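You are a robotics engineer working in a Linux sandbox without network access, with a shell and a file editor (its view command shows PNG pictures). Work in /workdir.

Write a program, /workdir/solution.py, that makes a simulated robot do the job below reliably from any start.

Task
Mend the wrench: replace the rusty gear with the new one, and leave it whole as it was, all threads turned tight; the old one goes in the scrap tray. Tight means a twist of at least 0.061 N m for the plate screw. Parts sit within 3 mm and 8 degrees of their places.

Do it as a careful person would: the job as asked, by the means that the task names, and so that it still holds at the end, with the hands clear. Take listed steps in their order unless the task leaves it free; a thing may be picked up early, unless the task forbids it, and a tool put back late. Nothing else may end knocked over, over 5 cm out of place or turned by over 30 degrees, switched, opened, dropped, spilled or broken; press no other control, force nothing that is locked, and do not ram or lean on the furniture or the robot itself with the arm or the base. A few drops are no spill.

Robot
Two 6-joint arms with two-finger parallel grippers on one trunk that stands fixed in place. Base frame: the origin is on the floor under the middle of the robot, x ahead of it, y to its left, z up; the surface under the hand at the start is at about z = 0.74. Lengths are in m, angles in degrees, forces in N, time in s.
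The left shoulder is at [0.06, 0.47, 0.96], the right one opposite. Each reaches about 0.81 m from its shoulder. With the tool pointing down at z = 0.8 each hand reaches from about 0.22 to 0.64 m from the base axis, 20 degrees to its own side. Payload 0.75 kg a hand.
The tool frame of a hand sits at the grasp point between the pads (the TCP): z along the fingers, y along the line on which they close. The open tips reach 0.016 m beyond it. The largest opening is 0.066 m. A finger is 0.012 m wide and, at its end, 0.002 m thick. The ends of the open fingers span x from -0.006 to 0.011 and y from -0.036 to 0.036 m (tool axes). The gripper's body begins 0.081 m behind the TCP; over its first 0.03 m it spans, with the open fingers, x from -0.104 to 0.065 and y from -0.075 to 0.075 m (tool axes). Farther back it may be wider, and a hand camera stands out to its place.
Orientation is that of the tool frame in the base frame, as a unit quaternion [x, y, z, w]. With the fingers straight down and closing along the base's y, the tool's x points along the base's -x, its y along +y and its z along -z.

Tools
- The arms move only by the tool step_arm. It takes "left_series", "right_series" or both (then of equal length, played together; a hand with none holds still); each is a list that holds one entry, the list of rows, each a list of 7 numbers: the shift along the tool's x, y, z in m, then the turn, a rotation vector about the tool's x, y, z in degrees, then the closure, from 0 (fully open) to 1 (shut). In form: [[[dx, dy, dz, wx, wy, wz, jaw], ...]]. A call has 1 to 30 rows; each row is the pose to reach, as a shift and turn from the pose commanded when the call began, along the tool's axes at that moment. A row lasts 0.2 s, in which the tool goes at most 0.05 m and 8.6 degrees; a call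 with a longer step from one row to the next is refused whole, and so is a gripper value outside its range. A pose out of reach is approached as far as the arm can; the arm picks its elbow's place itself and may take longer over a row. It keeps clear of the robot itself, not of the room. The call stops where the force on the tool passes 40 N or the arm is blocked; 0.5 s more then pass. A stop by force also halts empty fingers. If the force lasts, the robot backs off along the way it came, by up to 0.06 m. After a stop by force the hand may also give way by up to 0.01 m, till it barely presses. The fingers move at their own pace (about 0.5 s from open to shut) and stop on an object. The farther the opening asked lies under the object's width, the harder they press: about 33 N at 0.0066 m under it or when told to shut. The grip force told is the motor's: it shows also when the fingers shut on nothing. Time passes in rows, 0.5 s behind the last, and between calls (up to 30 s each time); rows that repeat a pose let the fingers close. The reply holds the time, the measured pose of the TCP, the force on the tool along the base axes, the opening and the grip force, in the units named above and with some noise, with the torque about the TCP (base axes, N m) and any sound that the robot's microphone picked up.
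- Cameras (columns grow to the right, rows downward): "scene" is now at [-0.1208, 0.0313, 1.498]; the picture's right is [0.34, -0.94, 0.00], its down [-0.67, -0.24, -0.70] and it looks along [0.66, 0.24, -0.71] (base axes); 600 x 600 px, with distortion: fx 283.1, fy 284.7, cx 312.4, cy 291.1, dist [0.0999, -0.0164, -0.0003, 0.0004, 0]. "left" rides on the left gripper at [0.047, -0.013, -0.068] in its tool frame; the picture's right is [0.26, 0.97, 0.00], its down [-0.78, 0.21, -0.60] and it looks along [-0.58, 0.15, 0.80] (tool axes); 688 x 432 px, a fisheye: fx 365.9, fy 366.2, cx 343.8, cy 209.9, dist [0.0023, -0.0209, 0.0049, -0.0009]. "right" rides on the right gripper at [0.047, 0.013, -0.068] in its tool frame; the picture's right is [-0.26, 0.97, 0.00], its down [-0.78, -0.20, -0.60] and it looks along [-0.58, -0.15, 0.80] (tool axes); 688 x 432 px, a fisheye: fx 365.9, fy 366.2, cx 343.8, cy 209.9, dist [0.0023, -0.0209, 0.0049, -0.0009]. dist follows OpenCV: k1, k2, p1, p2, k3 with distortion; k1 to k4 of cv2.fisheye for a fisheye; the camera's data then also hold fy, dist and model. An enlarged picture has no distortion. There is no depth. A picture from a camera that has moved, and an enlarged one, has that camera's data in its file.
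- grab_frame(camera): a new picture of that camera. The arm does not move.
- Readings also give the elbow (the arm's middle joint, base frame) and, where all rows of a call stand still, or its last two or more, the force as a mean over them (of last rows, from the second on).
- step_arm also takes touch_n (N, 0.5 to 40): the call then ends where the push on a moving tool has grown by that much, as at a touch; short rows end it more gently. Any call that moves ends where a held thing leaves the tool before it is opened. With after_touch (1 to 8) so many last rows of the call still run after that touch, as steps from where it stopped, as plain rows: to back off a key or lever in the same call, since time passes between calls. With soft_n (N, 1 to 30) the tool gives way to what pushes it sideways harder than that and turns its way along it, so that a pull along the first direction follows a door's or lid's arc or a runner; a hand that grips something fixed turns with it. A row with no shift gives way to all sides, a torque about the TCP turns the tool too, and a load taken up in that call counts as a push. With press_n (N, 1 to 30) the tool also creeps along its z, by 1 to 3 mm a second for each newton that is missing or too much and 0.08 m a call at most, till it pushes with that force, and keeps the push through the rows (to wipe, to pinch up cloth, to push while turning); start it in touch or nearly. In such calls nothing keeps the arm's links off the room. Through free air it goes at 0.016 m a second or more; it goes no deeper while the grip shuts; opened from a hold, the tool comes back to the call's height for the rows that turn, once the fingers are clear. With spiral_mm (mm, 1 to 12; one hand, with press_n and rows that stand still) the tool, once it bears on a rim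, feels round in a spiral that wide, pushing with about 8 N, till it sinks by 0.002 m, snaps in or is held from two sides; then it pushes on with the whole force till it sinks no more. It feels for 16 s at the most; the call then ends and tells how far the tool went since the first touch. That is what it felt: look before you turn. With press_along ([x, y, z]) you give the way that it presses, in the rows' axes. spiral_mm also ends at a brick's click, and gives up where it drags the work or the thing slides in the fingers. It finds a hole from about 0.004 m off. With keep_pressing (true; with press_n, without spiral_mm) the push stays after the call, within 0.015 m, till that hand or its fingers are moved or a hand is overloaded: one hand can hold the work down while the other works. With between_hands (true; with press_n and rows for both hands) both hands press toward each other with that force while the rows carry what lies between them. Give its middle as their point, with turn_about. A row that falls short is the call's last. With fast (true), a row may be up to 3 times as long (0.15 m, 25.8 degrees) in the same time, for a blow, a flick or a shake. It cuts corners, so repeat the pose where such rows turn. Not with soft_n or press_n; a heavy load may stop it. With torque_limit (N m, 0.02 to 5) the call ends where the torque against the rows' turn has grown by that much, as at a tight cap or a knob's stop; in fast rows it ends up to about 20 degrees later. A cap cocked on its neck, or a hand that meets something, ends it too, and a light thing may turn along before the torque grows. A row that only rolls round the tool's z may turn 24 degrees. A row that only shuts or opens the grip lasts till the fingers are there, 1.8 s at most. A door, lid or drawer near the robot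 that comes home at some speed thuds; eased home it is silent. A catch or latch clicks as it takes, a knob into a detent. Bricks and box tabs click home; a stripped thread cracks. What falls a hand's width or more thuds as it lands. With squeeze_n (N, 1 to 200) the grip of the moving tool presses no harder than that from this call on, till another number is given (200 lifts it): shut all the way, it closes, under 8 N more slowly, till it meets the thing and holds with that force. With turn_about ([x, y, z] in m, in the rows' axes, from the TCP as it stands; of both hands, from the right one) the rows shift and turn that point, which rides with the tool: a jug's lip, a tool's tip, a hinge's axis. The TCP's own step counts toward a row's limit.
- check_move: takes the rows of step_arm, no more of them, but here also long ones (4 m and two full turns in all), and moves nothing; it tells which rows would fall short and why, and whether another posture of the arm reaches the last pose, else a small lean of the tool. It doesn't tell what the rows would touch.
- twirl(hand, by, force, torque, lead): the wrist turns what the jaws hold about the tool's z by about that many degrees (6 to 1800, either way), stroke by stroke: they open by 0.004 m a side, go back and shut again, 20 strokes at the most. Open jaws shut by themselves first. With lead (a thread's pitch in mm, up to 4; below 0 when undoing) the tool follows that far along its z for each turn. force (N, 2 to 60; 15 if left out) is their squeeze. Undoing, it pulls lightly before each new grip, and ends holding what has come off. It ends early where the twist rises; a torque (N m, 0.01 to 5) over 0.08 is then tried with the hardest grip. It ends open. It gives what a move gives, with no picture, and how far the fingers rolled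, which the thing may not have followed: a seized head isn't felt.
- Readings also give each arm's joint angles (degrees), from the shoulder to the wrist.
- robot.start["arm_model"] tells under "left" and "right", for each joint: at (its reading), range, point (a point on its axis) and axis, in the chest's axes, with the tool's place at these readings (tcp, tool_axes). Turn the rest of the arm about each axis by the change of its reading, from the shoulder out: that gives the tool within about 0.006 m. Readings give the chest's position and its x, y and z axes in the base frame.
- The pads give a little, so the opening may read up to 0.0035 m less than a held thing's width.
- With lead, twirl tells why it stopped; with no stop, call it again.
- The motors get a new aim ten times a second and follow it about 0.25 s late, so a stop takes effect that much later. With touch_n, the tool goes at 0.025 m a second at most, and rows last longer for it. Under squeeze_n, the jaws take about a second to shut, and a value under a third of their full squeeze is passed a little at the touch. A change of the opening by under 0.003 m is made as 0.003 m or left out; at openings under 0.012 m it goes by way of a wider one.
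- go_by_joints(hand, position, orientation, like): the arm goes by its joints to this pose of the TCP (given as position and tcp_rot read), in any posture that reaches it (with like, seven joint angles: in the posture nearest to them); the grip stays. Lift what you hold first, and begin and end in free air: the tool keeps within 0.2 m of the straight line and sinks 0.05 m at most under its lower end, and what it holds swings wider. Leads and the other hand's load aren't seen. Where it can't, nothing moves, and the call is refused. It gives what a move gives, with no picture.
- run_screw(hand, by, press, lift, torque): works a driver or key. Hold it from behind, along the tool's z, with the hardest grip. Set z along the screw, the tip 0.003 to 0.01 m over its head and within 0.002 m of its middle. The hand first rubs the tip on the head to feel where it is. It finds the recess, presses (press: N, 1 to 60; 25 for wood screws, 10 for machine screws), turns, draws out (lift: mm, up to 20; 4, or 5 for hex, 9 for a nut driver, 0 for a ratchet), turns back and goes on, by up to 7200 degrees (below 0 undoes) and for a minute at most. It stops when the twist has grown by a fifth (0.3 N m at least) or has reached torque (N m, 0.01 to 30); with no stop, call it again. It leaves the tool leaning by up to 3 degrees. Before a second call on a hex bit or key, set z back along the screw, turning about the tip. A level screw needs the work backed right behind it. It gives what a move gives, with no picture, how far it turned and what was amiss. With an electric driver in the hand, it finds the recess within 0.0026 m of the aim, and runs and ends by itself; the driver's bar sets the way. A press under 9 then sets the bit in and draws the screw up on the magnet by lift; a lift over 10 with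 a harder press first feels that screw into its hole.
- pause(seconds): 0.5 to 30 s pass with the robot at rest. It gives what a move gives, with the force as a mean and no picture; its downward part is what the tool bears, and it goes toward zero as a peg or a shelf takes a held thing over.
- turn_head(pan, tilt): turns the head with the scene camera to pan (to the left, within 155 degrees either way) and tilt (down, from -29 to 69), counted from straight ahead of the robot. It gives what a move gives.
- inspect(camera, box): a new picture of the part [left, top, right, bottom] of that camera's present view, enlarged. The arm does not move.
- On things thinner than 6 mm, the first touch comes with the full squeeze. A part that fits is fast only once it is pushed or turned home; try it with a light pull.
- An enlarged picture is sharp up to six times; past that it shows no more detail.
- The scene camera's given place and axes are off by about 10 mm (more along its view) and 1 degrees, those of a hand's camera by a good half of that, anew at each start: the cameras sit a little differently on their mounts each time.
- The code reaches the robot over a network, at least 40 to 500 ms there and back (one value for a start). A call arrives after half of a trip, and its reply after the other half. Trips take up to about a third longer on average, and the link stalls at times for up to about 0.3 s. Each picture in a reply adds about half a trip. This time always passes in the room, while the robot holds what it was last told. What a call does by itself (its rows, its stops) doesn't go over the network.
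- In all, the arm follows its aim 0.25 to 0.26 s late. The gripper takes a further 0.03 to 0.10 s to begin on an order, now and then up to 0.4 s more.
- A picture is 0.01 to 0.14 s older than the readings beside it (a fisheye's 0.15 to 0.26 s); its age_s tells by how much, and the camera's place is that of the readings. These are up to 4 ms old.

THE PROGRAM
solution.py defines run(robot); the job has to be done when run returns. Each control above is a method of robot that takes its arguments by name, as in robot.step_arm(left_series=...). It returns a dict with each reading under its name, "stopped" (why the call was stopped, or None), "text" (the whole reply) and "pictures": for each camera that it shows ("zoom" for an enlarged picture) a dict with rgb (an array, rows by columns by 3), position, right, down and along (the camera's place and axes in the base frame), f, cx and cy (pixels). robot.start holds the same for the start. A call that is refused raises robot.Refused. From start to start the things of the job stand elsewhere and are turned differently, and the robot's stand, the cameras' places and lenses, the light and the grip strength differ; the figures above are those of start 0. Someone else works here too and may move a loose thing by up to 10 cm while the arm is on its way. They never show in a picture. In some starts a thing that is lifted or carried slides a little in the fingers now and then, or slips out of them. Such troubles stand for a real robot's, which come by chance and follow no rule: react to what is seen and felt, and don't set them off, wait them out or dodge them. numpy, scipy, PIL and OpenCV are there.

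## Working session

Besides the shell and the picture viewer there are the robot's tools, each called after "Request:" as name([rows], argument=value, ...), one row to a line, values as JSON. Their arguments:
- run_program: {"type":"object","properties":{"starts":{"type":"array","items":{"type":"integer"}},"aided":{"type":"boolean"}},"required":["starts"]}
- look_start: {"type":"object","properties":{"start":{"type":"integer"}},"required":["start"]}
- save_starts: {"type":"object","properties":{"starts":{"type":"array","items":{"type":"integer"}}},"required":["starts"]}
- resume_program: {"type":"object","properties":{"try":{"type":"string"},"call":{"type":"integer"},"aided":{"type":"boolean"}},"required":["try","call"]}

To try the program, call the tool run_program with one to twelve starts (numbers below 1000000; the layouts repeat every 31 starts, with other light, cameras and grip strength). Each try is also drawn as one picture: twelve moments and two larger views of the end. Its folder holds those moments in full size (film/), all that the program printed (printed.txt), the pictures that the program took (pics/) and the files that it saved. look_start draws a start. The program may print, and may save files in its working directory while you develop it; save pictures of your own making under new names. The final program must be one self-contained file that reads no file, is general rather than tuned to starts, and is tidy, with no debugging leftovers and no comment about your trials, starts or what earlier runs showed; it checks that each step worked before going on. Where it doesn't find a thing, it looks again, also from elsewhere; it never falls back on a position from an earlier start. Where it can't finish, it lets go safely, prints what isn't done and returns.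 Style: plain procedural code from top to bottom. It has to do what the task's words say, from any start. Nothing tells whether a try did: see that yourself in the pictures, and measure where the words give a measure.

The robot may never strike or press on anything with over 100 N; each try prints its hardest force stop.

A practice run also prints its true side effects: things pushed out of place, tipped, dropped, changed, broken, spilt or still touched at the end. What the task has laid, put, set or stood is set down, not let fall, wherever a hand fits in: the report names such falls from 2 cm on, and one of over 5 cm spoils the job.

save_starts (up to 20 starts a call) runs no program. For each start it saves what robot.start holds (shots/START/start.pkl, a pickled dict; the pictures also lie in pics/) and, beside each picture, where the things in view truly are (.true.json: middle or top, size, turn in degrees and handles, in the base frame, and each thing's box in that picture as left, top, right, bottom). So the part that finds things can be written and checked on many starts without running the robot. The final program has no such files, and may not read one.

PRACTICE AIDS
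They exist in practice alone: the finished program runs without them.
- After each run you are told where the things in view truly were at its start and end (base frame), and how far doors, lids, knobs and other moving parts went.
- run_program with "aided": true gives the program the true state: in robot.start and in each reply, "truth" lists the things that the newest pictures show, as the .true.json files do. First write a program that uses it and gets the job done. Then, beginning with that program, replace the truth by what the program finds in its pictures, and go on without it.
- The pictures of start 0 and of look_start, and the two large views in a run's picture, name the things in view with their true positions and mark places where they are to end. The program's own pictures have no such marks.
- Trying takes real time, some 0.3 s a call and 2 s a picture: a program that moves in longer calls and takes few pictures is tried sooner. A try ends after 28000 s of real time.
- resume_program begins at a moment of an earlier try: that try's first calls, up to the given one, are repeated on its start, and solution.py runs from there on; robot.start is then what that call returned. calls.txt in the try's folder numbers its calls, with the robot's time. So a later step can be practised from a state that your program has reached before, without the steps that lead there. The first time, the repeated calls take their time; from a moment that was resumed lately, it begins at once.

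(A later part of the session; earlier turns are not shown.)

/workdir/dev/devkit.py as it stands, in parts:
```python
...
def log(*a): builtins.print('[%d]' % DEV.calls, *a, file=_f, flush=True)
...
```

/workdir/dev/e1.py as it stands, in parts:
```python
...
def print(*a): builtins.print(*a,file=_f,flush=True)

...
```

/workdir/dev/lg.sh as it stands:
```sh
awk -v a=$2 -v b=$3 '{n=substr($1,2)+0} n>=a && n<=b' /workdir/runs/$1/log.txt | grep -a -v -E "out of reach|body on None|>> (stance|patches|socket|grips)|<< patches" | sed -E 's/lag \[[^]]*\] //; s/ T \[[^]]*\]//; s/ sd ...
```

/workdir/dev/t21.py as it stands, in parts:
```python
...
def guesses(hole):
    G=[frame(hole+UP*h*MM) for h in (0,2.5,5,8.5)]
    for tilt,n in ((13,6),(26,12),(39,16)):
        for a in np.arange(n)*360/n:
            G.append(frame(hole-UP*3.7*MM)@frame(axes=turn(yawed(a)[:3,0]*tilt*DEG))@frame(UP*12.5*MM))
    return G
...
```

```bash
cd /workdir && cat src/g_eye.py; cat dev/devkit.py
```

```text
# ---------------------------------------------------------------- looking

def enlarged(name, picture, camera, point, radius):
    """An enlarged picture of what lies within the radius round a point."""
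    seen = carry(inverse(camera), point)
    size = np.array(picture["rgb"].shape[1::-1])
    half = np.clip(picture["f"] * radius / np.linalg.norm(seen), size[0] / 12, size[1] / 2 - 1)
    middle = np.clip(project(picture, seen), half, size - half)
    box = [int(v) for v in (*(middle - half), *(middle + half))]
    return cell.robot.inspect(camera=name, box=box)["pictures"]["zoom"]


def from_above(picture, camera, points):
    """The colours that the picture shows at a grid of points."""
    pixels = project(picture, carry(inverse(camera), points)).astype(np.float32)
    return cv2.remap(cv2.GaussianBlur(picture["rgb"], (0, 0), 0.8), pixels, None, cv2.INTER_LINEAR).astype(float) + 3


def is_mat(colours):
    red, green, blue = np.moveaxis(colours, -1, 0)
    return (blue > 1.22 * red) & (green > 1.05 * red) & (blue > 40)


def has_tint(name, colours):
    """Where the colours are those of this thing."""
    red, green, blue = np.moveaxis(colours, -1, 0)
    light = colours.mean(-1) / np.median(np.r_[colours[is_mat(colours)].ravel(), 80])
    warm = np.log(red / blue)
    return {"lever": (red > 2 * green) & (green < 1.35 * blue),
            "tray": (red > 1.6 * green) & (green > 1.35 * blue) & (light > 0.7),
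            **dict.fromkeys(("plate", *SCREWS), (light < 0.5) & (np.abs(warm) < 0.4)),
            "new gear": (light > 1.2) & (np.abs(warm) < 0.3),
            "rusty gear": (red > 1.35 * green) & (green > 1.1 * blue) & (light < 0.9)}[name]


def blobs(mask, least=1):
    """The mask's connected parts, largest first."""
    count, labels, stats, _ = cv2.connectedComponentsWithStats(mask.astype(np.uint8))
    return [labels == i for i in sorted(range(1, count), key=lambda i: -stats[i, 4]) if stats[i, 4] >= least]


def thing(shape, on, pose, doubt=None):
    return {"shape": shape, "on": on, "pose": pose, "doubt": spread(0, 0) if doubt is None else doubt}


def flat(shift_mm, turn_deg):
    """The doubt of a thing that can only slide and turn on a level top."""
    return spread([shift_mm, shift_mm, 0], [0, 0, turn_deg])


def known_things(doubts):
    """The board, the wrench, what is held, and the loose things that have a doubt."""
    names = [n for n in cell.places if bottom_of(n) in ("board", "body", "hand", *doubts)]
    return {n: thing(shape_of(n, place_of(n)), *cell.places[n], doubts.get(n)) for n in names}


def shape_of(name, pose):
    """The new gear's sides mirror the mat while it stands, and only show an outline once it has fallen over."""
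    return SHAPES["rusty gear"] if name == "new gear" and pose[2, 2] < 0.7 else SHAPES[name]


def finger_things(on, outlined):
    return {f"finger {side}": thing(shape if outlined else bare(shape), on, frame([0, side * opening() / 2, 0]))
            for side, shape in FINGERS.items()}


def find_board():
    """Find the board in the scene camera; returns its rough pose in the base frame, or None."""
    picture = cell.robot.grab_frame(camera="scene")["pictures"]["scene"]
    camera = told_camera(picture)
    points = grid(0.1, 0.9, -0.7, 0.7, 0.75, 3 * MM)
    for mat in blobs(is_mat(from_above(picture, camera, points)), 8000)[:2]:
        middle, sides, angle = cv2.minAreaRect(points[mat][:, :2].astype(np.float32))
        yaw = (angle + 90 * (sides[0] > sides[1]) + 90) % 180 - 90
        close = enlarged("scene", picture, camera, [*middle, 0.75], 0.4)
        for half_turn in (0, 180):
            board = frame([*middle, 0.75]) @ yawed(yaw + half_turn) @ frame([*-MAT_EDGE.mean(0), 0])
            things = {"camera": thing([], None, inverse(board) @ camera, spread(12, 0.8)), **known_things({})}
            result = fit([close], things)
            if result["board"]["share"] > 0.6:
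                cell.overview = {**close, "eye": result["camera"]["pose"]}
                return camera @ inverse(cell.overview["eye"])
    return None


def look_at_fingers():
    picture = cell.robot.grab_frame(camera="left")["pictures"]["left"]
    camera, slopes = camera_model(None)
    fingers = finger_things(None, True)
    doubt = slopes @ cell.error_doubt @ slopes.T + spread(1, 0.3)
    result = fit([picture], {"camera": thing([], None, camera, doubt), **fingers})
    seen = min(result[name]["share"] for name in fingers) > 0.6
    if seen:
        calibrate(None, result["camera"])
    return seen


def take_pictures(point, radius):
    """The hand camera's view once the arm has come to rest, and the same enlarged round a point."""
    order("pause", seconds=0.5)
    cell.pictures = [cell.robot.grab_frame(camera="left")["pictures"]["left"]]
    if point is not None:
        cell.pictures.append(enlarged("left", cell.pictures[0], camera_model(read_angles())[0], point, radius))


def look(point=None, radius=0.05, doubts=None):
    """Look, and correct the arm's errors and the things' places. Returns the names of the things recognised.

    doubts tells for some things how far off their places may be.
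    """
    doubts = {"body": flat(0.7, 0.25), **(doubts or {})}
    cell.trim = np.zeros(3)
    take_pictures(point, radius)
    camera, slopes = camera_model(read_angles())
    doubt = slopes @ cell.error_doubt @ slopes.T + spread(0.5, 0.15)
    result = fit(cell.pictures, {"camera": thing([], None, camera, doubt),
                                 "hand": thing([], "camera", inverse(mount_pose())),
                                 **finger_things("hand", False), **known_things(doubts)})
    camera = result["camera"]["pose"]
    fingers = [(t["shape"], camera @ inverse(mount_pose()) @ t["pose"]) for t in finger_things(None, False).values()]
    cell.views = [{**picture, "eye": camera, "fingers": fingers} for picture in cell.pictures]
    seen = [name for name in cell.places if name in result and result[name]["share"] > 0.55]
    if "board" in seen and result["board"]["shown"] > 100:
        calibrate(read_angles(), result["camera"])
    if point is not None:
        cell.trim = carry(camera @ inverse(camera_model(read_angles())[0]), point) - point
    for name in set(doubts) & {"body", *seen}:
        cell.places[name] = (cell.places[name][0], result[name]["pose"])
    return seen


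def identify(name, on, guesses, doubt, views):
    """Fit a thing to the views from each guess of its pose, and keep the best fit if it is good."""
    things = {n: {**t, "shape": bare(t["shape"])} for n, t in known_things({}).items() if name not in (n, t["on"])}
    things.update(hand=thing([], None, tool_pose()), camera=thing([], None, frame()))
    results = [fit(views, {**things, name: thing(shape_of(name, guess), on, guess, doubt)})[name] for guess in guesses]
    good = [r for r in results if r["shown"] > 35 * len(views) and r["share"] > (0.5 if on == "plate" else 0.6)
            and (name not in GEARS or any(tint_share(name, r["pose"], view) > 0.3 for view in views))]
    if good:
        cell.places[name] = (on, max(good, key=lambda r: r["shown"] * (r["share"] - 0.4))["pose"])
    return bool(good)


def silhouette(view, things):
    """The pixels of an enlarged view that these shapes cover, at their poses."""
    mask = np.zeros(view["rgb"].shape[:2], np.uint8)
    for shape, pose in things:
        for part in solids(shape):
            corners = carry(inverse(view["eye"]) @ pose, part["corners"])
            corners[:, 2] = np.maximum(corners[:, 2], 5 * MM)
            cv2.fillConvexPoly(mask, cv2.convexHull(project(view, corners).round().astype(np.int32)), 1)
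    return mask > 0


def tint_share(name, pose, view):
    """How much of what a thing at this pose covers in an enlarged view has its tint."""
    covered = silhouette(view, [(SHAPES[name], pose)]) & ~silhouette(view, view["fingers"])
    return np.sum(has_tint(name, view["rgb"] + 3.0) & covered) / max(covered.sum(), 1)


def tint_votes(name, view):
    """A small copy of an enlarged view, and how much each of its pixels speaks for the thing."""
    scale = 108 / len(view["rgb"])
    small = {"rgb": cv2.resize(view["rgb"], None, fx=scale, fy=scale, interpolation=cv2.INTER_AREA), "eye": view["eye"],
             **{key: view[key] * scale for key in ("f", "cx", "cy")}}
    others = silhouette(small, [(SHAPES[n], place_of(n)) for n in cell.places if bottom_of(n) != name])
    votes = np.where(has_tint(name, small["rgb"] + 3.0), 1, -0.5)
    return small, votes * np.where(others, 0.5, 1) * ~silhouette(small, view["fingers"])


def tumbled_guesses(name, views, place):
    """Poses, in any attitude, at which a thing near this place covers the patches of its tint in the views."""
    def score(pose):
        points = carry(pose, corners - middle)
        sunk = max((ground(points) - points[:, 2]).max() - MM, 0)
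        shown = [(SHAPES[name], pose @ frame(-middle))]
        return sum(votes[silhouette(view, shown)].sum() for view, votes in maps) - 20 * sunk / MM

    draw, corners, maps = np.random.default_rng(0), corners_of(name), [tint_votes(name, view) for view in views]
    middle, size = corners.mean(0), np.ptp(corners, axis=0).max()
    poses = [frame([*draw.normal(place[:2], 12 * MM), draw.uniform(5, 50) * MM], turn(draw.normal(size=3) * attitudes))
             for attitudes in [2, 2, [0.3, 0.3, 3]] * 200]
    climbers = [[score(pose), pose] for pose in poses]
    for count, reach in ((160, 0.6), (80, 0.35), (40, 0.2), (24, 0.1), (24, 0.05)):
        climbers = sorted(climbers, key=lambda climber: -climber[0])[:count]
        for climber in climbers * (1400 // count):
            pose = nudged(climber[1], draw.normal(size=6) * reach * np.repeat([size / 4, 1], 3) * draw.random())
            climber[:] = max(climber, [score(pose), pose], key=lambda tried: tried[0])
    return [pose @ frame(-middle) for _, pose in sorted(climbers, key=lambda climber: -climber[0])]


def patches(name, view):
    """Rough poses for a thing, from the patches of its tint in a view, the large ones with mat round them first."""
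    corners = corners_of(name)
    points = grid(-0.19, 0.19, -0.25, 0.32, min(corners[:, 2].max(), 22 * MM), 1.5 * MM)
    colours = from_above(view, view["eye"], points)
    mask = has_tint(name, colours) & (colours.max(-1) > 4)
    alike = {"new gear": ["body"], **dict.fromkeys(SCREWS, set(cell.places) - set(SCREWS))}.get(name, [])
    for other, pose in view.get("fingers", []) + [(SHAPES[n], place_of(n)) for n in alike]:
        mask[mask] = ~hidden(points[mask], view["eye"][:3, 3], other, pose)
    if name in SCREWS:
        mask[mask] = skyline(points[mask], 4 * MM, SCREWS) <= 0
    area = np.prod(np.ptp(corners, axis=0)[[0, 2 if name in SCREWS else 1]]) / (1.5 * MM) ** 2
    found = []
    for blob in blobs(cv2.morphologyEx(mask.astype(np.uint8), cv2.MORPH_OPEN, np.ones((3, 3))), area / 8):
        middle, sides, angle = cv2.minAreaRect(points[blob][:, :2].astype(np.float32))
        around = (cv2.dilate(blob.astype(np.uint8), np.ones((21, 21))) > 0) & ~blob
        if blob.sum() < 2 * area:
            pose = frame([*middle, 0]) @ yawed(angle + 90 * (sides[0] > sides[1]))
            found.append((min(sides) * is_mat(colours[around]).mean(), pose))
    return [pose for _, pose in sorted(found, key=lambda patch: -patch[0])]


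def gear_guesses(place):
    """The poses at which a gear near this place would have its teeth where the last view shows them."""
    points = grid(-0.05, 0.05, -0.05, 0.05, 21.7 * MM, 0.35 * MM) + [*place[:2], 0]
    ring = grid(-66, 67, -66, 67, 0, 1) @ [0.35 * MM, 0.35j * MM, 0]
    teeth = np.exp(-0.5 * ((np.abs(ring) - 21.1 * MM) / (0.5 * MM)) ** 2 - 48j * np.angle(ring))
    response = fftconvolve(np.log(from_above(cell.views[-1], cell.views[-1]["eye"], points).mean(2)), teeth, "same")
    best = np.unravel_index(np.abs(response).argmax(), response.shape)
    pose = frame(points[best] - UP * 21.7 * MM) @ yawed(-np.angle(response[best]) / 48 / DEG)
    return [pose @ yawed(7.5 * i) for i in range(12)]


def edge_field(view, blur):
    """The edges of a view as complex numbers: their strength, up to 1, and twice the angle of their normals."""
    shade = cv2.GaussianBlur(np.log(view["rgb"].mean(2) + 12), (0, 0), 1.2)
    square = (np.gradient(shade, axis=1) + 1j * np.gradient(shade, axis=0)) ** 2
    return gaussian_filter(square / (np.abs(square) + 0.03 ** 2), blur)


def stray_guesses(place, views):
    """The poses near this place at which a screw, on its side or on its head, best matches the edges in the views."""
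    points = grid(-0.04, 0.04, -0.04, 0.04, 0, MM) + [*place[:2], 0]
    points[..., 2] = skyline(points, 0, SCREWS)
    rests = [*(yawed(yaw) @ LYING for yaw in range(0, 360, 15)), frame(UP * 4.5 * MM) @ DOWN]
    scores, middle = np.zeros((len(rests), *points.shape[:2])), points.mean((0, 1))
    for view in views:
        field, back = edge_field(view, 2), inverse(view["eye"])
        for score, rest in zip(scores, rests):
            pose = frame(middle) @ rest
            seen = samples_in_view(view, view["eye"], SCREW, pose, [(SCREW, pose)])
            for point, normal in list(zip(seen["points"], seen["normals"]))[::2] if seen else []:
                pixels = project(view, carry(back, points + point - middle)).round().astype(int)
                column, row = np.clip(pixels, 0, np.array(field.shape[::-1]) - 1).transpose(2, 0, 1)
                score += np.real(field[row, column] / complex(*normal) ** 2) / np.sqrt(len(seen["points"]))
    peaks = np.argwhere(scores == maximum_filter(scores, (3, 5, 5)))
    return [frame(points[i, j]) @ rests[k] for k, i, j in sorted(peaks, key=lambda peak: -scores[tuple(peak)])[:12]]


def recognise(name, place, views):
    """Make out a loose thing that rests near this place in its usual way."""
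    if name in SCREWS:
        return identify(name, None, stray_guesses(place, views), spread([1, 1, 0.3], [2, 2, 8]), views)
    if name in GEARS:
        return identify(name, None, gear_guesses(place), flat(0.4, 0.5), views)
    if name in cell.places and identify(name, None, [place_of(name)], spread([2, 2, 0.3], [0.5, 0.5, 3]), views):
        return True
    corners = corners_of(name)
    middle = (corners.min(0) + corners.max(0)) / 2 * [1, 1, 0]
    guesses = [pose @ yawed(yaw) @ frame(-middle) for pose in patches(name, cell.views[0]) for yaw in (0, 180)
               if np.linalg.norm(pose[:2, 3] - place[:2]) < 45 * MM]
    return identify(name, None, guesses, flat(3, 6), views)


def socket_contrast(pose, views):
    """How much darker than its rim the middle of the hub's top is, for a lever at this pose."""
    face = grid(-5.5, 5.6, -5.5, 5.6, 13, 0.25)
    x, y = np.abs(face[..., 0]), np.abs(face[..., 1])
    middle, rim = (x < 2) & (y < 3.2), ((x > 3.2) | (y > 4.4)) & (np.hypot(x, y) < 5.8)
    shades = [np.log(from_above(view, view["eye"], carry(pose, face * MM))).mean(2) for view in views
              if unit(carry(inverse(pose), view["eye"][:3, 3]) - UP * 13 * MM)[2] > 0.18]
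    return np.median([np.median(shade[rim]) - np.median(shade[middle]) for shade in shades] or 0.1)


def ball_contrasts(name):
    """How plainly each face of a gear's square drive shows the detent ball; NaN for the faces turned away."""
    view, face = cell.views[-1], grid(-3.5, 3.6, 41.8, 48.9, -9.5, 0.25)[..., [0, 2, 1]] * MM
    contrasts = np.full(4, np.nan)
    for i in range(4):
        pose = place_of(name) @ yawed(90 * i)
        if unit(carry(inverse(pose), view["eye"][:3, 3]) - face[14, 14])[1] < -0.18:
            shade = np.log(from_above(view, view["eye"], carry(pose, face)))
            contrasts[i] = np.abs(shade - cv2.GaussianBlur(shade, (0, 0), 6)).mean()
    return contrasts


# ================================================================ development only
import pickle, builtins, time, os
np.set_printoptions(precision=2, suppress=True, linewidth=220)
_f = open('log.txt', 'w')
U6 = np.repeat([MM, DEG], 3)
DEV = SimpleNamespace(limit=1500, stops=0, quiet=False, calls=0, n=0, verbose=True, truth=None, keep=True, last=-1, rec=[])
def log(*a): builtins.print('[%d]' % DEV.calls, *a, file=_f, flush=True)
def p6(T, ref=None): return (gap(T, frame() if ref is None else ref) / U6).round(2)
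def t6(T):
    P = T @ DOWN; yaw = np.arctan2(P[1, 0], P[0, 0]) / DEG
    return np.r_[p6(P @ yawed(-yaw))[:5], round(yaw, 1)]
def _dots(im, uv, col, r=.8):
    for u in uv:
        if np.all(np.abs(u) < 5000): cv2.circle(im, (int(u[0]*16), int(u[1]*16)), int(r*16), col, -1, cv2.LINE_AA, 4)
def fitted(things, res):
    T = {n: {**t, 'pose': res[n]['pose']} for n, t in things.items()}
    return poses_after(T, {n: np.zeros((6, 1)) for n in T}, np.zeros(1))[0]
def overlay(pic, things, res):
    im = (255*(pic['rgb']/255.)**.7).astype(np.uint8)
    poses = fitted(things, res)
    bl = [(t['shape'], poses[n]) for n, t in things.items()]
    for n, t in things.items():
        s = samples_in_view(pic, poses['camera'], t['shape'], poses[n], bl)
        if s:
            o, st = edge_candidates(pic['rgb'].astype(np.float32), s['pixels'], s['normals'], s['look'], 5)
            ok = (st*np.exp(-.5*o**2)).max(1) > .2
            _dots(im, s['pixels'][ok], (0, 255, 0)); _dots(im, s['pixels'][~ok], (255, 0, 255))
    return im
_fit = fit
def fit(pictures, things):
    t0 = time.process_time(); result = _fit(pictures, things); t0 = time.process_time() - t0
    if not DEV.verbose or DEV.quiet: return result
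    cam, prior = result['camera']['pose'], things['camera']['pose']
    at = frame([0, 0, .12])
    log('fit %.1fs' % t0, 'cam', p6(cam @ at, prior @ at), ' '.join('%s %d%%/%d' % (n, 100*r['share'], r['shown']) for n, r in result.items() if r['shown']))
    for n, t in things.items():
        if t['doubt'].any() and n != 'camera' and result[n]['shown']:
            P = result[n]['pose']
            log('    ', n, 'on', t['on'], p6(DOWN @ P if t['on'] == 'hand' else P), 'sd', np.sqrt(np.diag(result[n]['doubt'])) / U6)
    if DEV.keep:
        DEV.n = DEV.n + 1 if DEV.last == DEV.calls else 0; DEV.last = DEV.calls
        if DEV.n == 0: pickle.dump(pictures, open('pic_%04d.pkl' % DEV.calls, 'wb'))
        pickle.dump(dict(result=result, things={n: {k: v for k, v in t.items() if k != 'shape'} for n, t in things.items()}), open('fit_%04d_%d.pkl' % (DEV.calls, DEV.n), 'wb'))
    return result
def _logged(f):
    def g(*a, **k):
        r = f(*a, **k); state(f.__name__ + (' miss %s' % (miss(a[0] if f.__name__ == 'steer' else a[0][-1])[:3] / MM).round(1) if f.__name__ in ('steer', 'follow') else '')); return r
    return g
steer, follow, roll, set_jaws, relax = map(_logged, (steer, follow, roll, set_jaws, relax))
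_identify = identify
def identify(name, on, guesses, doubt, views=None):
    DEV.quiet = True; t0 = time.process_time(); R = []
    global fit
    f0 = fit
    def f(p, t):
        r = f0(p, t); R.append(r[name]); return r
    fit = f
    try: ok = _identify(name, on, guesses, doubt, views)
    finally: fit = f0; DEV.quiet = False
    sc = np.array([r['shown'] * (r['share'] - .4) for r in R]); o = np.argsort(-sc)[:4]
    log('identify', name, ok, len(R), 'guesses %.1fs' % (time.process_time() - t0), o, sc[o].round(), *([p6(R[o[0]]['pose']), '%d%%/%d' % (100 * R[o[0]]['share'], R[o[0]]['shown'])] if R else []))
    return ok
def _traced(f):
    def g(*a, **k):
        log('>>', f.__name__, *[x if isinstance(x, (str, int, float)) else getattr(x, '__name__', '') for x in a], k or ''); r = f(*a, **k)
        if r is not None: log('<<', f.__name__, [p6(x)[[0, 1, 5]] for x in r] if f.__name__ == 'patches' else [(t6(g['tool']).round(), round(g['size'] / MM), g['fault']) for g in r[:3]] if f.__name__ == 'grips_for' else p6(r) if f.__name__ == 'stance' else r)
        return r
    return g
for _n in 'pull_off undo_screws take find find_ball set_down seat park scrap draw_off release stroke stand_up drive_home inspect_screws ball_contrasts patches make_out sits grips_for stance socket_contrast twist_borne stick_in'.split():
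    if _n in globals(): globals()[_n] = _traced(globals()[_n])
class Abort(Exception): pass
class Spy:
    def __init__(self, robot): self.r = robot; self.start = robot.start; self.Refused = robot.Refused
    def __getattr__(self, name):
        def f(**kw):
            if name == 'step_arm' and (DEV.calls > DEV.limit or DEV.stops > 3): raise Abort('guard')
            r = getattr(self.r, name)(**kw); DEV.calls += 1
            if 'force on the tool passed' in str(r.get('stopped')): DEV.stops += 1
            if 'right_series' in kw: log('right', t6(inverse(board_pose()) @ frame(r['right_position'], Rotation.from_quat(r['right_tcp_rot']).as_matrix())) if hasattr(cell, 'errors') else '', r.get('right_mean force', r['right_contact_force']), r['right_joint angles'])
            if r.get('truth'): DEV.truth = r['truth']
            extra = [l for l in r['text'].split('\n') if l and not l.startswith(('t:', 'left_', 'right_', 'chest', 'head pan', 'stops so far', 'stopped in', 'left joints allow', 'right joints allow'))]
            if 'left_position' in r and (r['stopped'] or extra): log(name, 'STOP' if r['stopped'] else '', r['stopped'], extra)
            return r
        return f
def state(tag=''):
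    r = cell.reading; q = read_angles()
    DEV.rec.append((DEV.calls, tag.split()[0] if tag else '', q, angles_for(cell.arms['left'], cell.command['left'], q) - q, r.get('left_mean force', r['left_contact_force']), r['left_wrist_torque'], r['stopped'], held()))
    if len(DEV.rec) % 10 == 0: pickle.dump(DEV.rec, open('rec.pkl', 'wb'))
    log(tag, 't', r['t'], 'tool', t6(tool_pose()), 'lag', (angles_for(cell.arms['left'], cell.command['left'], q) - q) / DEG, 'F', r.get('left_mean force', r['left_contact_force']), 'T', r['left_wrist_torque'], 'w', r['left_width'], r['left_finger_force'])
def checkpoint(name):
    d = {k: v for k, v in vars(cell).items() if k not in ('robot', 'reading', 'pictures', 'views', 'overview')}
    d['reading'] = {k: v for k, v in cell.reading.items() if k != 'pictures'}
    pickle.dump((DEV.calls, d), open('cp_%s.pkl' % name, 'wb')); log('CHECKPOINT', name)
def restore(robot):
    robot = Spy(robot); blob = BLOBS[min(BLOBS, key=lambda t: abs(t - robot.start['t']))]
    import base64, zlib
    DEV.calls, d = pickle.loads(zlib.decompress(base64.b64decode(blob))); cell.heard = set(); vars(cell).update(d); cell.robot = robot
def truth(names=None, cam='scene'):
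    r = cell.robot.grab_frame(camera=cam); T = r.get('truth')
    if isinstance(T, dict): T = T.get('things', T)
    for t in T or []:
        if t['name'] == 'blue work board': DEV.x0 = t['centre'][0] - .035
    log('   truth', '; '.join('%s (%.0f %.0f %.0f) y%.0f t%.0f' % (t['name'].replace('ratchet cover ', '').replace('red reversing ', ''), (t['centre'][0] - getattr(DEV, 'x0', 0)) / MM, (t['centre'][1] - .088) / MM, (t['foot_top_z'][0] - .752) / MM, (t['yaw'] + 270) % 360 - 180, t['tilt'])
        for t in T or [] if 'centre' in t and not any(n in t['name'] for n in ('board', 'leaflet', 'hex')) and (names is None or any(n in t['name'] for n in names))))
def snap(point=None, radius=.03):
    p = cell.robot.grab_frame(camera='left')['pictures']['left']
    if point is not None: enlarged('left', p, camera_model(read_angles())[0], point, radius)
```

```bash
cd /workdir && grep -a -E "PERCH|stand_up|SLIP|screw|=====|STOP" runs/045_start128/log.txt | sed -n 20,80p | cut -c1-190
```

```text
[109] >> stroke near screw -1 
[118] >> stroke near screw -1 
[132] >> stroke near screw -1 
[141] >> stroke near screw -1 
[153] >> stroke near screw -1 
[163] >> stroke near screw -1 
[171] >> stroke near screw -1 
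[182] >> stroke near screw -1 
[192] >> stroke near screw -1 
[203] >> stroke far screw -1 
[217] >> stroke far screw -1 
[226] >> stroke far screw -1 
[237] >> stroke far screw -1 
[244] >> stroke far screw -1 
[252] >> stroke far screw -1 
[261] >> stroke far screw -1 
[273] >> stroke far screw -1 
[281] >> stroke far screw -1 
[290] >> stroke far screw -1 
[302] >> stroke far screw -1 
[311] >> inspect_screws 
[316] fit 0.2s cam [ 0.03 -0.15  0.23 -0.06  0.01 -0.02] board 93%/175 body 61%/113 pawl 72%/123 plate 86%/286 rusty gear 89%/37 near screw 50%/126 far screw 33%/125
[320] fit 0.1s cam [ 0.12 -0.11  0.19 -0.07 -0.14 -0.02] board 93%/234 body 87%/165 pawl 54%/115 plate 92%/331 rusty gear 88%/42 near screw 36%/124 far screw 36%/127
[320] identify near screw True 50 guesses 4.6s [7 1 5 6] [49. 49. 48. 47.] [-12.14 -50.05   8.76  -2.7    0.37  -0.39] 71%/159
[320] identify far screw True 50 guesses 4.7s [5 2 6 7] [49. 48. 47. 43.] [ 11.94 -49.65   8.99  -1.46   1.61  -0.27] 69%/163
[320] << inspect_screws []
[328] ===== undone t 567.2 slack [ 0.06 -1.41  1.43  0.2  -1.02  0.17]
[347] PERCH near screw
[366] PERCH far screw
[366] >> inspect_screws 
[371] fit 0.1s cam [ 0.04 -0.27  0.28 -0.1  -0.   -0.02] board 94%/185 body 69%/110 pawl 76%/120 plate 83%/277 rusty gear 75%/36 near screw 19%/126 far screw 18%/136
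[375] fit 0.1s cam [ 0.15 -0.1  -0.04 -0.06 -0.07 -0.02] board 93%/237 body 88%/163 pawl 93%/115 plate 92%/334 rusty gear 73%/42 near screw 20%/132 far screw 26%/131
[375] identify near screw True 50 guesses 5.1s [31 30  0 22] [ 63.  10. -16. -17.] [-12.3  -45.61  10.43 -32.17  -1.9   -1.15] 69%/214
[375] identify far screw False 50 guesses 5.3s [19 11  1  2] [5. 2. 2. 1.] [ 11.38 -51.01   8.77  15.44  -7.51  -0.46] 43%/157
[380] fit 0.1s cam [-0.19 -0.07  0.03  0.04  0.   -0.07] board 94%/175 body 89%/105 pawl 80%/115 plate 86%/269 rusty gear 50%/16 near screw 68%/143 far screw 18%/127
[380] identify far screw False 50 guesses 4.6s [25 34 48 19] [16.  8.  0. -1.] [ 11.01 -52.93  12.97  11.76  -6.09  -0.28] 48%/178
[385] fit 0.1s cam [-0.   -0.05  0.06  0.07  0.05  0.02] board 86%/135 body 86%/138 pawl 89%/124 plate 86%/293 rusty gear 79%/48 near screw 70%/170 far screw 25%/132
[385] identify far screw True 50 guesses 4.0s [34 25  2 12] [25. 17. 13. 11.] [  9.66 -54.01  11.64  16.45 -18.38   0.16] 53%/176
[385] << inspect_screws []
[385] >> stand_up near screw V2 [-0.3  5.5]
[399] step_arm STOP stopped in row 1 (left hand): the held thing left the tool; the commanded pose is now the measured one []
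[400] >> inspect_screws 
[406] fit 0.1s cam [ 0.25 -0.   -0.08 -0.05  0.03 -0.01] board 94%/171 body 81%/113 pawl 77%/120 plate 89%/269 rusty gear 58%/36 near screw 13%/166 far screw 14%/123
[410] fit 0.1s cam [ 0.31  0.01 -0.07 -0.08  0.05  0.06] board 93%/242 body 88%/184 pawl 93%/114 plate 90%/333 rusty gear 74%/43 near screw 11%/159 far screw 25%/131
[410] identify near screw False 50 guesses 4.0s [12 10 39 11] [ 3. -4. -4. -9.] [ -9.72 -51.23   7.37   1.05  20.7    0.05] 41%/168
[410] identify far screw False 50 guesses 4.5s [41  0  8 18] [ 3. -1. -2. -5.] [ 17.34 -42.27   9.1  -39.7   22.87   1.98] 41%/221
[415] fit 0.1s cam [ 0.01 -0.03  0.19 -0.01  0.06 -0.06] board 95%/171 body 84%/99 pawl 84%/117 plate 83%/283 rusty gear 10%/30 near screw 10%/136 far screw 1%/164
[415] identify near screw False 50 guesses 4.3s [11  1  5 39] [-11. -13. -17. -17.] [ -9.92 -50.89   9.16  12.76  14.84  -0.13] 32%/161
[415] identify far screw False 50 guesses 5.0s [41 13 12  0] [ 0. -5. -6. -6.] [ 17.55 -44.09  10.82 -24.59  32.78  -3.37] 40%/197
[420] fit 0.1s cam [ 0.01 -0.22  0.16 -0.01  0.07 -0.04] board 87%/129 body 88%/105 pawl 84%/124 plate 85%/302 rusty gear 91%/48 near screw 9%/164 far screw 33%/106
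[420] identify near screw False 50 guesses 4.9s [39  0 11  1] [ -7. -12. -18. -19.] [ -4.04 -49.46   9.14   6.02  42.29  -1.95] 36%/199
[420] identify far screw False 50 guesses 5.1s [41 13  6 29] [7. 5. 5. 0.] [ 17.29 -42.96   9.96 -26.09  24.39  -0.24] 43%/193
[420] << inspect_screws ['near screw', 'far screw']
[420] >> take near screw 
[428] >> find near screw 
[428] >> make_out near screw  2 
[432] fit 0.1s cam [-0.1  -0.17 -0.01 -0.02  0.07 -0.07] board 93%/215 body 82%/114 pawl 73%/102 plate 80%/262 rusty gear 65%/35 far screw 17%/125
[436] fit 0.1s cam [0.22 0.16 0.16 0.03 0.05 0.07] board 96%/185 body 85%/81 pawl 85%/121 plate 91%/243 rusty gear 25%/62 far screw 5%/152
[436] identify near screw True 12 guesses 0.8s [ 1  0  5 10] [66. 32. 10.  4.] [ -2.58 -48.31  35.87  -3.28  77.28   4.31] 74%/190
[436] >> grips_for near screw 
[441] fit 0.2s cam [ 0.22 -0.27  0.04 -0.07 -0.01  0.01] board 82%/143 body 92%/124 pawl 80%/106 plate 83%/244 rusty gear 81%/44 near screw 67%/125 far screw 30%/109
```

```bash
cd /workdir && cat > dev/t76.py <<'E'
import re,sys,glob,numpy as np
for d in sorted(glob.glob('runs/%s_start*'%sys.argv[1])):
    st={}; out=[]; on=False
    for l in open(d+'/log.txt',errors='ignore'):
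        n=re.match(r'\[(\d+)\]',l); 
        if not n: continue
        n=n.group(1)
        if 'PERCH' in l: on=True
        m=re.search(r'identify (near|far) screw (True|False) 50 guesses.*\[([^\]]*)\] (\d+)%',l)
        if m:
            p=np.array(m.group(3).split(),float); st[m.group(1)[0]]=('%.0f/%.0f°'%(p[2],np.hypot(p[3],p[4]))) + ('' if m.group(2)=='True' else '?')
        if not on: continue
        if '<< inspect_screws' in l: out.append('(%s %s)'%(st.get('n'),st.get('f')))
        m=re.search(r'>> stand_up (\w)\w+ screw (V\d)',l)
        if m: out.append('[%s]%s%s'%(n,m.group(1),m.group(2)))
        if 'PERCH near' in l: out.append('\n   P')
        if 'SLIP' in l: out.append('\n   THROW[%s]'%n)
        if '>> take' in l: out.append('take[%s]'%n)
        if 'force on the tool' in l: out.append('FORCE[%s]'%n)
    print(d,' '.join(out))
E
python3 dev/t76.py 045
```

```text
runs/045_start124 
   P (10/31° 9/1°) [360]nV1 (10/32° 9/3°) [386]nV1 (10/29° 9/3°) [406]nV1 (9/21° 9/3°) 
   P (9/44°? 10/24°) take[481] take[529] (9/2° 10/28°) [590]fV2 (9/2° 9/2°) 
   P (9/2° 10/22°?) take[688] take[738] (9/1° 9/0°) FORCE[833] FORCE[835] 
   THROW[839]
runs/045_start125 
   P (10/31° 12/29°) [352]nV0 (10/33° 12/28°) [369]nV0 (9/3° 10/29°) [391]fV0 (9/2° 9/2°) 
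   P (9/2° 9/2°) 
   P (9/1° 9/2°) 
   THROW[536] (9/1° 9/1°) 
   P (9/1° 9/1°) 
   P (9/3° 6/1°?) take[680] take[723] take[765] take[808] take[853] take[899] take[948] take[991] take[1035] take[1080] take[1125] take[1169]
runs/045_start128 
   P (10/32° 12/25°) [385]nV2 (9/43°? 10/36°?) take[420] take[469] (9/2° 9/39°?) take[556] take[604] (9/0° 9/1°) 
   P (8/2° 9/19°?) take[741]
runs/045_start129 
   P (8/23°? 10/32°) take[394] take[459] take[505] take[550] take[594] take[679] take[724] take[769] take[816] take[862] take[907] take[948]
runs/045_start131 
   P (11/23° 10/32°) [408]nV2 (10/40° 10/34°) [442]nV2 (11/39° 10/38°) [469]nV2 (11/37° 10/42°?) take[512] take[555] (11/36° 9/2°) [633]nV2 (11/35° 9/2°) [663]nV2 (11/39° 9/2°) [691]nV2 (12/2° 9/2°) [725]nV2 (11/38° 9/2°) [756]nV2 (10/35° 9/2°) [792]nV2 
   P (11/28° 4/3°?) take[873]
runs/045_start132 
   P (5/2°? 9/0°) take[383]
runs/045_start134 
   P (9/1° 10/33°) [401]fV0 (9/2° 10/26°) [419]fV0 (9/2° 9/3°) 
   P (4/3°? 8/3°) take[490]
runs/045_start137 
   P (11/38° 7/2°?) take[408]
```

```bash
cd /workdir && cat dev/t71.py; sed -i "s/if 'PERCH' in l: on=True/if 'PERCH' in l or '===== covered' in l: on=True/" dev/t76.py; for r in 038 040 042; do python3 dev/t76.py $r; done | cut -c1-200 | head -40
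```

```text
import glob,re,numpy as np
np.set_printoptions(precision=1,suppress=True,linewidth=200)
def v(l): return np.array([float(x) for x in re.findall(r'\[([^\]]*)\]',l)[1].split()])
for d in sorted(glob.glob('/workdir/runs/038_*')+glob.glob('/workdir/runs/040_*')+glob.glob('/workdir/runs/042_*')):
    L=open(d+'/log.txt',errors='ignore').read().split('\n')
    I=[i for i,l in enumerate(L) if '>> seat plate' in l]
    if not I: continue
    L=L[I[-1]:]; out=d[-11:]
    P=v(next(l for l in L if 'plate on body' in l)); pl=P[:2]+np.array([50*P[5]*np.pi/180,0]); out+=' plate@holes %s'%pl
    for s,h in (('near',[-12,-50]),('far',[12,-50])):
        a=v(next(l for l in L if s+' screw on plate' in l))[:2]-h
        l=next(l for l in L if 'identify '+s in l); b=np.array([float(x) for x in re.findall(r'\[([^\]]*)\]',l)[-1].split()])
        out+=' | hang %s -> %s %s'%(a,b[:3]-[*h,0],'PERCH' if np.hypot(*b[3:5])>12 else '')
    print(out)
runs/038_start1 take[854]
runs/038_start10 take[1006]
runs/038_start13 take[1024]
runs/038_start14 take[1042]
runs/038_start2 take[847]
runs/038_start6 take[974]
runs/040_start11 take[912]
runs/040_start12 take[960]
runs/040_start15 take[1044]
runs/040_start16 take[899]
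runs/040_start17 take[1248]
runs/040_start18 take[990]
runs/040_start19 take[903]
runs/040_start3 take[904]
runs/040_start4 take[932]
runs/040_start5 take[907]
runs/040_start7 take[928]
runs/040_start8 take[897]
runs/042_start70 take[942]
runs/042_start71 
runs/042_start72 take[1100]
runs/042_start73 take[924]
runs/042_start74 take[1042]
runs/042_start75 
runs/042_start76 take[945]
runs/042_start77 
runs/042_start78 take[876]
runs/042_start79 take[921]
runs/042_start80 take[1038]
runs/042_start81 take[916]
```

```bash
cd /workdir && python3 dev/t71.py 2>&1 | cut -c1-220 | tail -34
```

```text
/038_start1 plate@holes [0.6 0.3] | hang [ 0.9 -0.9] -> [-0.3  0.2  8.9]  | hang [ 0.9 -0.5] -> [-0.3  0.2  8.9] 
038_start10 plate@holes [ 0.9 -0.8] | hang [-0.   0.1] -> [-0.8  0.3  8.8]  | hang [0.1 0. ] -> [-0.5  0.4  8.5] 
038_start13 plate@holes [ 0.5 -0.3] | hang [ 0.8 -0.8] -> [-4.5  1.9 10. ] PERCH | hang [ 0.9 -0.7] -> [-4.4  1.2 11.7] PERCH
038_start14 plate@holes [-0.1 -0.7] | hang [ 0.7 -0.7] -> [0.4 0.1 8.8]  | hang [ 0.7 -0.8] -> [0.6 0.5 8.8] 
/038_start2 plate@holes [ 0.2 -0.7] | hang [-0.2 -0.3] -> [-0.1  0.5  8.8]  | hang [-0.1 -0.4] -> [0.1 0.7 8.7] 
/038_start6 plate@holes [ 0.5 -1. ] | hang [ 0.5 -1. ] -> [0.8 4.  8.7] PERCH | hang [ 0.6 -1. ] -> [-1.7  5.8  9.6] PERCH
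040_start11 plate@holes [ 0.5 -0.8] | hang [ 0.2 -1. ] -> [0.2 0.1 9.1]  | hang [ 0.4 -0.7] -> [0.3 0.3 9. ] 
040_start12 plate@holes [-0.7  0.1] | hang [ 0.8 -0.8] -> [ 5.5 -2.4 10.4] PERCH | hang [ 0.9 -0.9] -> [1.1 0.2 8.8] 
040_start15 plate@holes [ 0.8 -1.1] | hang [ 1.1 -0.6] -> [-1.7  0.7  8.9]  | hang [ 1.1 -0.7] -> [-5.5  2.3 10. ] PERCH
040_start16 plate@holes [ 0.7 -0.9] | hang [ 0.1 -1. ] -> [ 2.1  5.3 10.2] PERCH | hang [ 0.1 -0.9] -> [-0.4  0.8  8.6] 
040_start17 plate@holes [ 0.2 -0.7] | hang [ 0.5 -1.2] -> [0.1 0.4 8.9]  | hang [ 0.5 -1.1] -> [-1.1 -2.8  8.4] PERCH
040_start18 plate@holes [ 0.4 -0.4] | hang [ 0.8 -0.3] -> [-0.1  0.1  8.8]  | hang [ 0.5 -1. ] -> [ 5.8  0.6 10.7] PERCH
040_start19 plate@holes [-0.1 -0.1] | hang [ 0.6 -0.5] -> [ 0.4 -0.4  8.9]  | hang [ 0.3 -1.1] -> [0.5 0.4 8.8] 
/040_start3 plate@holes [ 0.9 -0.4] | hang [-0.5 -0.8] -> [-0.5  0.   8.8]  | hang [-0.1 -0.8] -> [-0.5  0.1  8.8] 
/040_start4 plate@holes [ 0.6 -0.5] | hang [ 0.8 -0.7] -> [-0.3  0.4  8.8]  | hang [ 0.8 -0.7] -> [-0.4  0.5  8.7] 
/040_start5 plate@holes [ 0.6 -0.6] | hang [ 0.6 -1. ] -> [-0.2 -0.4  8.7]  | hang [ 0.7 -0.9] -> [2.3 3.8 9.8] PERCH
/040_start7 plate@holes [ 0.7 -1. ] | hang [ 0.6 -0.9] -> [-0.7  0.2  8.9]  | hang [ 0.7 -0.8] -> [-0.3  0.4  8.9] 
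/040_start8 plate@holes [ 0.8 -1.1] | hang [ 0.2 -0.1] -> [ 0.1 -0.3  8.9]  | hang [ 0.5 -0.1] -> [-0.1 -0.3  9. ] 
042_start70 plate@holes [ 0.2 -0.6] | hang [ 0.4 -0.6] -> [ 4.9 -2.4 10.9] PERCH | hang [ 0.7 -0.9] -> [0.2 0.3 8.8] 
042_start71 plate@holes [ 0.8 -0.7] | hang [ 1.1 -0.7] -> [-4.2 -0.3 10.1] PERCH | hang [ 1.1 -0.5] -> [-4.1 -0.8 10.3] PERCH
042_start72 plate@holes [ 0.7 -0.6] | hang [-0.1 -0.7] -> [-1.9  4.8 10.2] PERCH | hang [ 0.2 -1. ] -> [-1.7  5.1  9.8] PERCH
042_start73 plate@holes [ 0.5 -0.2] | hang [ 0.9 -0.2] -> [-0.2 -0.   8.9]  | hang [ 1.1 -0.3] -> [-0.2  0.   8.8] 
042_start74 plate@holes [ 1.2 -0.5] | hang [ 0.1 -1. ] -> [ 2.9 -0.2  8.1] PERCH | hang [-0.1 -1.3] -> [-1.  -0.1  8.6] 
042_start75 plate@holes [ 0.4 -0.6] | hang [-0.9 -1. ] -> [-3.2  0.4  8.7] PERCH | hang [-0.1  0.9] -> [ 0.8 -3.   8. ] PERCH
042_start76 plate@holes [ 0.7 -0.4] | hang [ 1.  -0.6] -> [-0.3  0.2  9. ]  | hang [ 0.8 -0.9] -> [ 1.8 -4.1 10.1] PERCH
042_start78 plate@holes [ 0.2 -0.4] | hang [ 1.  -0.6] -> [-0.2  0.   8.9]  | hang [ 1.  -0.4] -> [-0.   0.6  8.9] 
042_start79 plate@holes [0.6 0. ] | hang [ 0.6 -1. ] -> [-0.5  0.4  8.9]  | hang [ 0.6 -1. ] -> [-0.4  0.7  8.9] 
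042_start80 plate@holes [ 0.3 -0.1] | hang [ 0.7 -0.7] -> [-3.1  2.5 10.1] PERCH | hang [ 0.8 -0.7] -> [0.1 0.1 8.8] 
042_start81 plate@holes [ 0.7 -0.4] | hang [ 0.6 -0.5] -> [-0.1 -0.2  9.1]  | hang [ 0.4 -0.6] -> [-0.1 -0.   9.1] 
```

```bash
cd /workdir && sh dev/lg.sh 045_start124 812 840 130 | tail -32; sh dev/lg.sh 045_start125 723 770 150 | grep -v -E "steer|follow|fit " | head -30
```

```text
[815] << inspect_screws []
[816] follow miss [-0.3 0. 2. ] tool [ 13.84 -49.01 84.05 0. 0.13 10.2 ] F [3.2, -5.4, -1.6] w 0.0162 0.2
[817] follow miss [-1.2 1.1 0.1] tool [ 14.69 -49.99 71.23 -0.22 -0.1 9.9 ] F [1.8, -1.8, 2.6] w 0.0162 0.1
[818] steer miss [ 0.6 -1. -15.8] tool [ 13.02 -48.11 69.77 0.36 0.39 10.1 ] F [-1.73, 2.25, 2.16] w 0.0162 0.1
[819] steer miss [ 1.5 -2. -13.6] tool [ 12.22 -47.18 67.59 0.67 0.61 10.1 ] F [-5.8, 6.65, 1.65] w 0.0162 0.0
[820] steer miss [ 0.6 -0.1 -12.8] tool [ 13.09 -48.95 66.84 0.1 0.35 10.2 ] F [2.15, -2.4, 1.67] w 0.0162 0.1
[821] steer miss [ 0.7 -0.2 -5.9] tool [ 13. -48.91 59.94 0.24 0.43 10.2 ] F [-0.26, -0.08, 2.86] w 0.0162 0.0
[822] steer miss [ 1.2 -1.2 -1. ] tool [ 12.58 -47.99 54.96 0.56 0.69 10.2 ] F [-5.7, 6.56, 2.45] w 0.0162 0.1
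[823] steer miss [ 1.5 -1.2 0.5] tool [ 12.26 -47.96 53.46 0.62 0.76 10.2 ] F [-7.03, 7.87, 2.2] w 0.0162 0.0
[824] steer miss [-1. -0.7 0.9] tool [ 14.56 -48.46 53.11 0.39 0.14 10.1 ] F [0.77, -0.39, 1.42] w 0.0162 0.1
[825] steer miss [-0.7 -0.7 2.2] tool [ 14.32 -48.42 51.81 0.38 0.11 10.1 ] F [4.43, -4.72, 1.4] w 0.0162 0.2
[826] steer miss [ 0.4 -1.2 5.7] tool [ 13.2 -47.85 48.29 0.32 0.21 10.1 ] F [1.95, -2.0, 0.28] w 0.0162 0.0
[827] steer miss [-1.6 1.8 4.6] tool [ 15.04 -50.71 49.45 -0.42 -0.27 10.2 ] F [0.93, -1.02, -0.2] w 0.0162 0.0
[828] set_jaws tool [ 15.16 -49.53 49.25 -0.2 -0.2 10.2 ] F [0.07, -0.2, 1.33] w 0.007 33.0
[829] steer miss [ 0.3 -0.3 13.8] tool [ 14.87 -49.3 49.47 -0.1 -0.14 10.2 ] F [6.44, -7.08, -10.29] w 0.007 33.3
[830] steer miss [ 0.9 -0.7 13.5] tool [ 14.36 -48.88 49.74 -0.01 0.05 10.2 ] F [10.39, -11.65, -13.44] w 0.007 32.9
[831] steer miss [ 0.9 -0.8 13.5] tool [ 14.24 -48.73 49.73 -0.31 -0.2 10.2 ] F [19.84, -22.26, -15.69] w 0.007 32.9
[832] steer miss [ 1.1 -0.9 13.2] tool [ 14.07 -48.62 50.04 -0.22 -0.15 10.2 ] F [14.14, -15.99, -19.75] w 0.007 33.4
[833] step_arm STOP stopped in row 3 (left hand): the force on the tool passed its limit at 40 N (the readings are from after the 
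[833] steer miss [ 0.7 -0.9 13.6] tool [ 14.46 -48.6 49.63 -0.33 -0.18 10.3 ] F [15.16, -15.84, -23.03] w 0.007 32.9
[834] follow miss [ 8. 0.8 27.1] tool [ 6.83 -49.77 58.86 0.93 1.25 10. ] F [6.0, -10.2, -24.4] w 0.007 32.3
[835] step_arm STOP stopped in row 2 (left hand): the force on the tool passed its limit at 40 N (the readings are from after the 
[835] follow miss [-15.8 3.5 29.1] tool [ 8.23 -48.28 56.91 0.7 0.57 7.8 ] F [-8.5, 11.1, -4.2] w 0.007 33.2
[836] step_arm STOP stopped in row 5 (left hand): the held thing left the tool; the commanded pose is now the measured one []
[836] follow miss [4.7 2.8 4.5] tool [ 3.66 -51.08 151.52 0.72 1.14 7.7 ] F [8.5, -9.2, 2.0] w 0.0 24.6
[837] follow miss [-0.1 -0.7 1.2] tool [ -7.72 -43.96 154.77 0.32 -0.18 -0.2 ] F [12.1, -14.0, -0.1] w 0.0 24.3
[838] follow miss [1.2 0.1 1.3] tool [ -8.92 -44.74 69.9 0.24 0.33 -0.2 ] F [1.1, -1.2, 3.4] w 0.0 24.2
[839] set_jaws tool [ -8.92 -44.74 69.9 0.24 0.33 -0.2 ] F [1.33, -0.99, 2.73] w 0.0159 0.0
[839] SLIP far screw [ -8. -45.]
[840] ===== thrown840 slack [ 0. -0.17 0.06 0. -0.16 0.06]
[840] CHECKPOINT thrown840
[840] >> inspect_screws 
[723] << set_down True
[723] << park True
[723] >> take far screw 
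[723] >> find tray {'sides': 1}
[723] >> make_out tray 1 
[728] identify tray True 1 guesses 0.0s [0] [74.] [ 75.17 215.29 0.57 -0.49 0.14 -179.97] 95%/134
[728] << make_out True
[728] >> find new gear {'sides': 1}
[728] >> make_out new gear 1 
[732] identify new gear True 12 guesses 0.2s [ 9 8 10 11] [97. 43. 37. 20.] [ 92.96 -29.98 0. 0. 0. 64.24] 93%/182
[732] << make_out True
[732] >> find far screw 
[732] >> make_out far screw 2 
[740] identify far screw True 12 guesses 0.8s [ 0 8 2 10] [90. 8. 2. -0.] [ -70.12 43.62 4.34 101.31 21.71 -124.03] 83%/205
[740] << make_out True
[740] << grips_for [(([ -74., 42., 17., 1., -3., -156.]), 7, (8.5)), (([ -74., 42., 17., 1., -3., -157.]), 7, (10.5)), (([ -74., 42., 17., 1., -3., -1
[745] far screw on None [ -69.97 43.61 4.34 101.1 22.02 -123.76]
[751] set_jaws tool [ -73.71 40.43 17.55 0.83 -2.92 -155.5 ] F [-2.0, 1.83, 2.3] w 0.007 33.1
[751] >> draw_off far screw True 
[752] << draw_off True
[752] << take False
[752] >> park far screw 
[752] << stance [ -70. 45. 4.63 100.07 22.19 -123.67]
[757] far screw on hand [ -3.61 -0.01 -14.16 -0.58 75.97 0.67]
[757] << stance [ -70. 45. 4.48 100.99 22.39 -123.03]
[757] >> set_down far screw 
[762] >> release far screw 
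[763] relax tool [ -73.76 43.47 17.58 1.14 -2.24 -155.9 ] F [3.3, -4.2, -0.1] w 0.007 33.0
[764] set_jaws tool [ -73.94 43.41 17.57 1.11 -2.16 -155.8 ] F [-1.61, 1.71, 0.8] w 0.0191 0.0
[765] << set_down True
```

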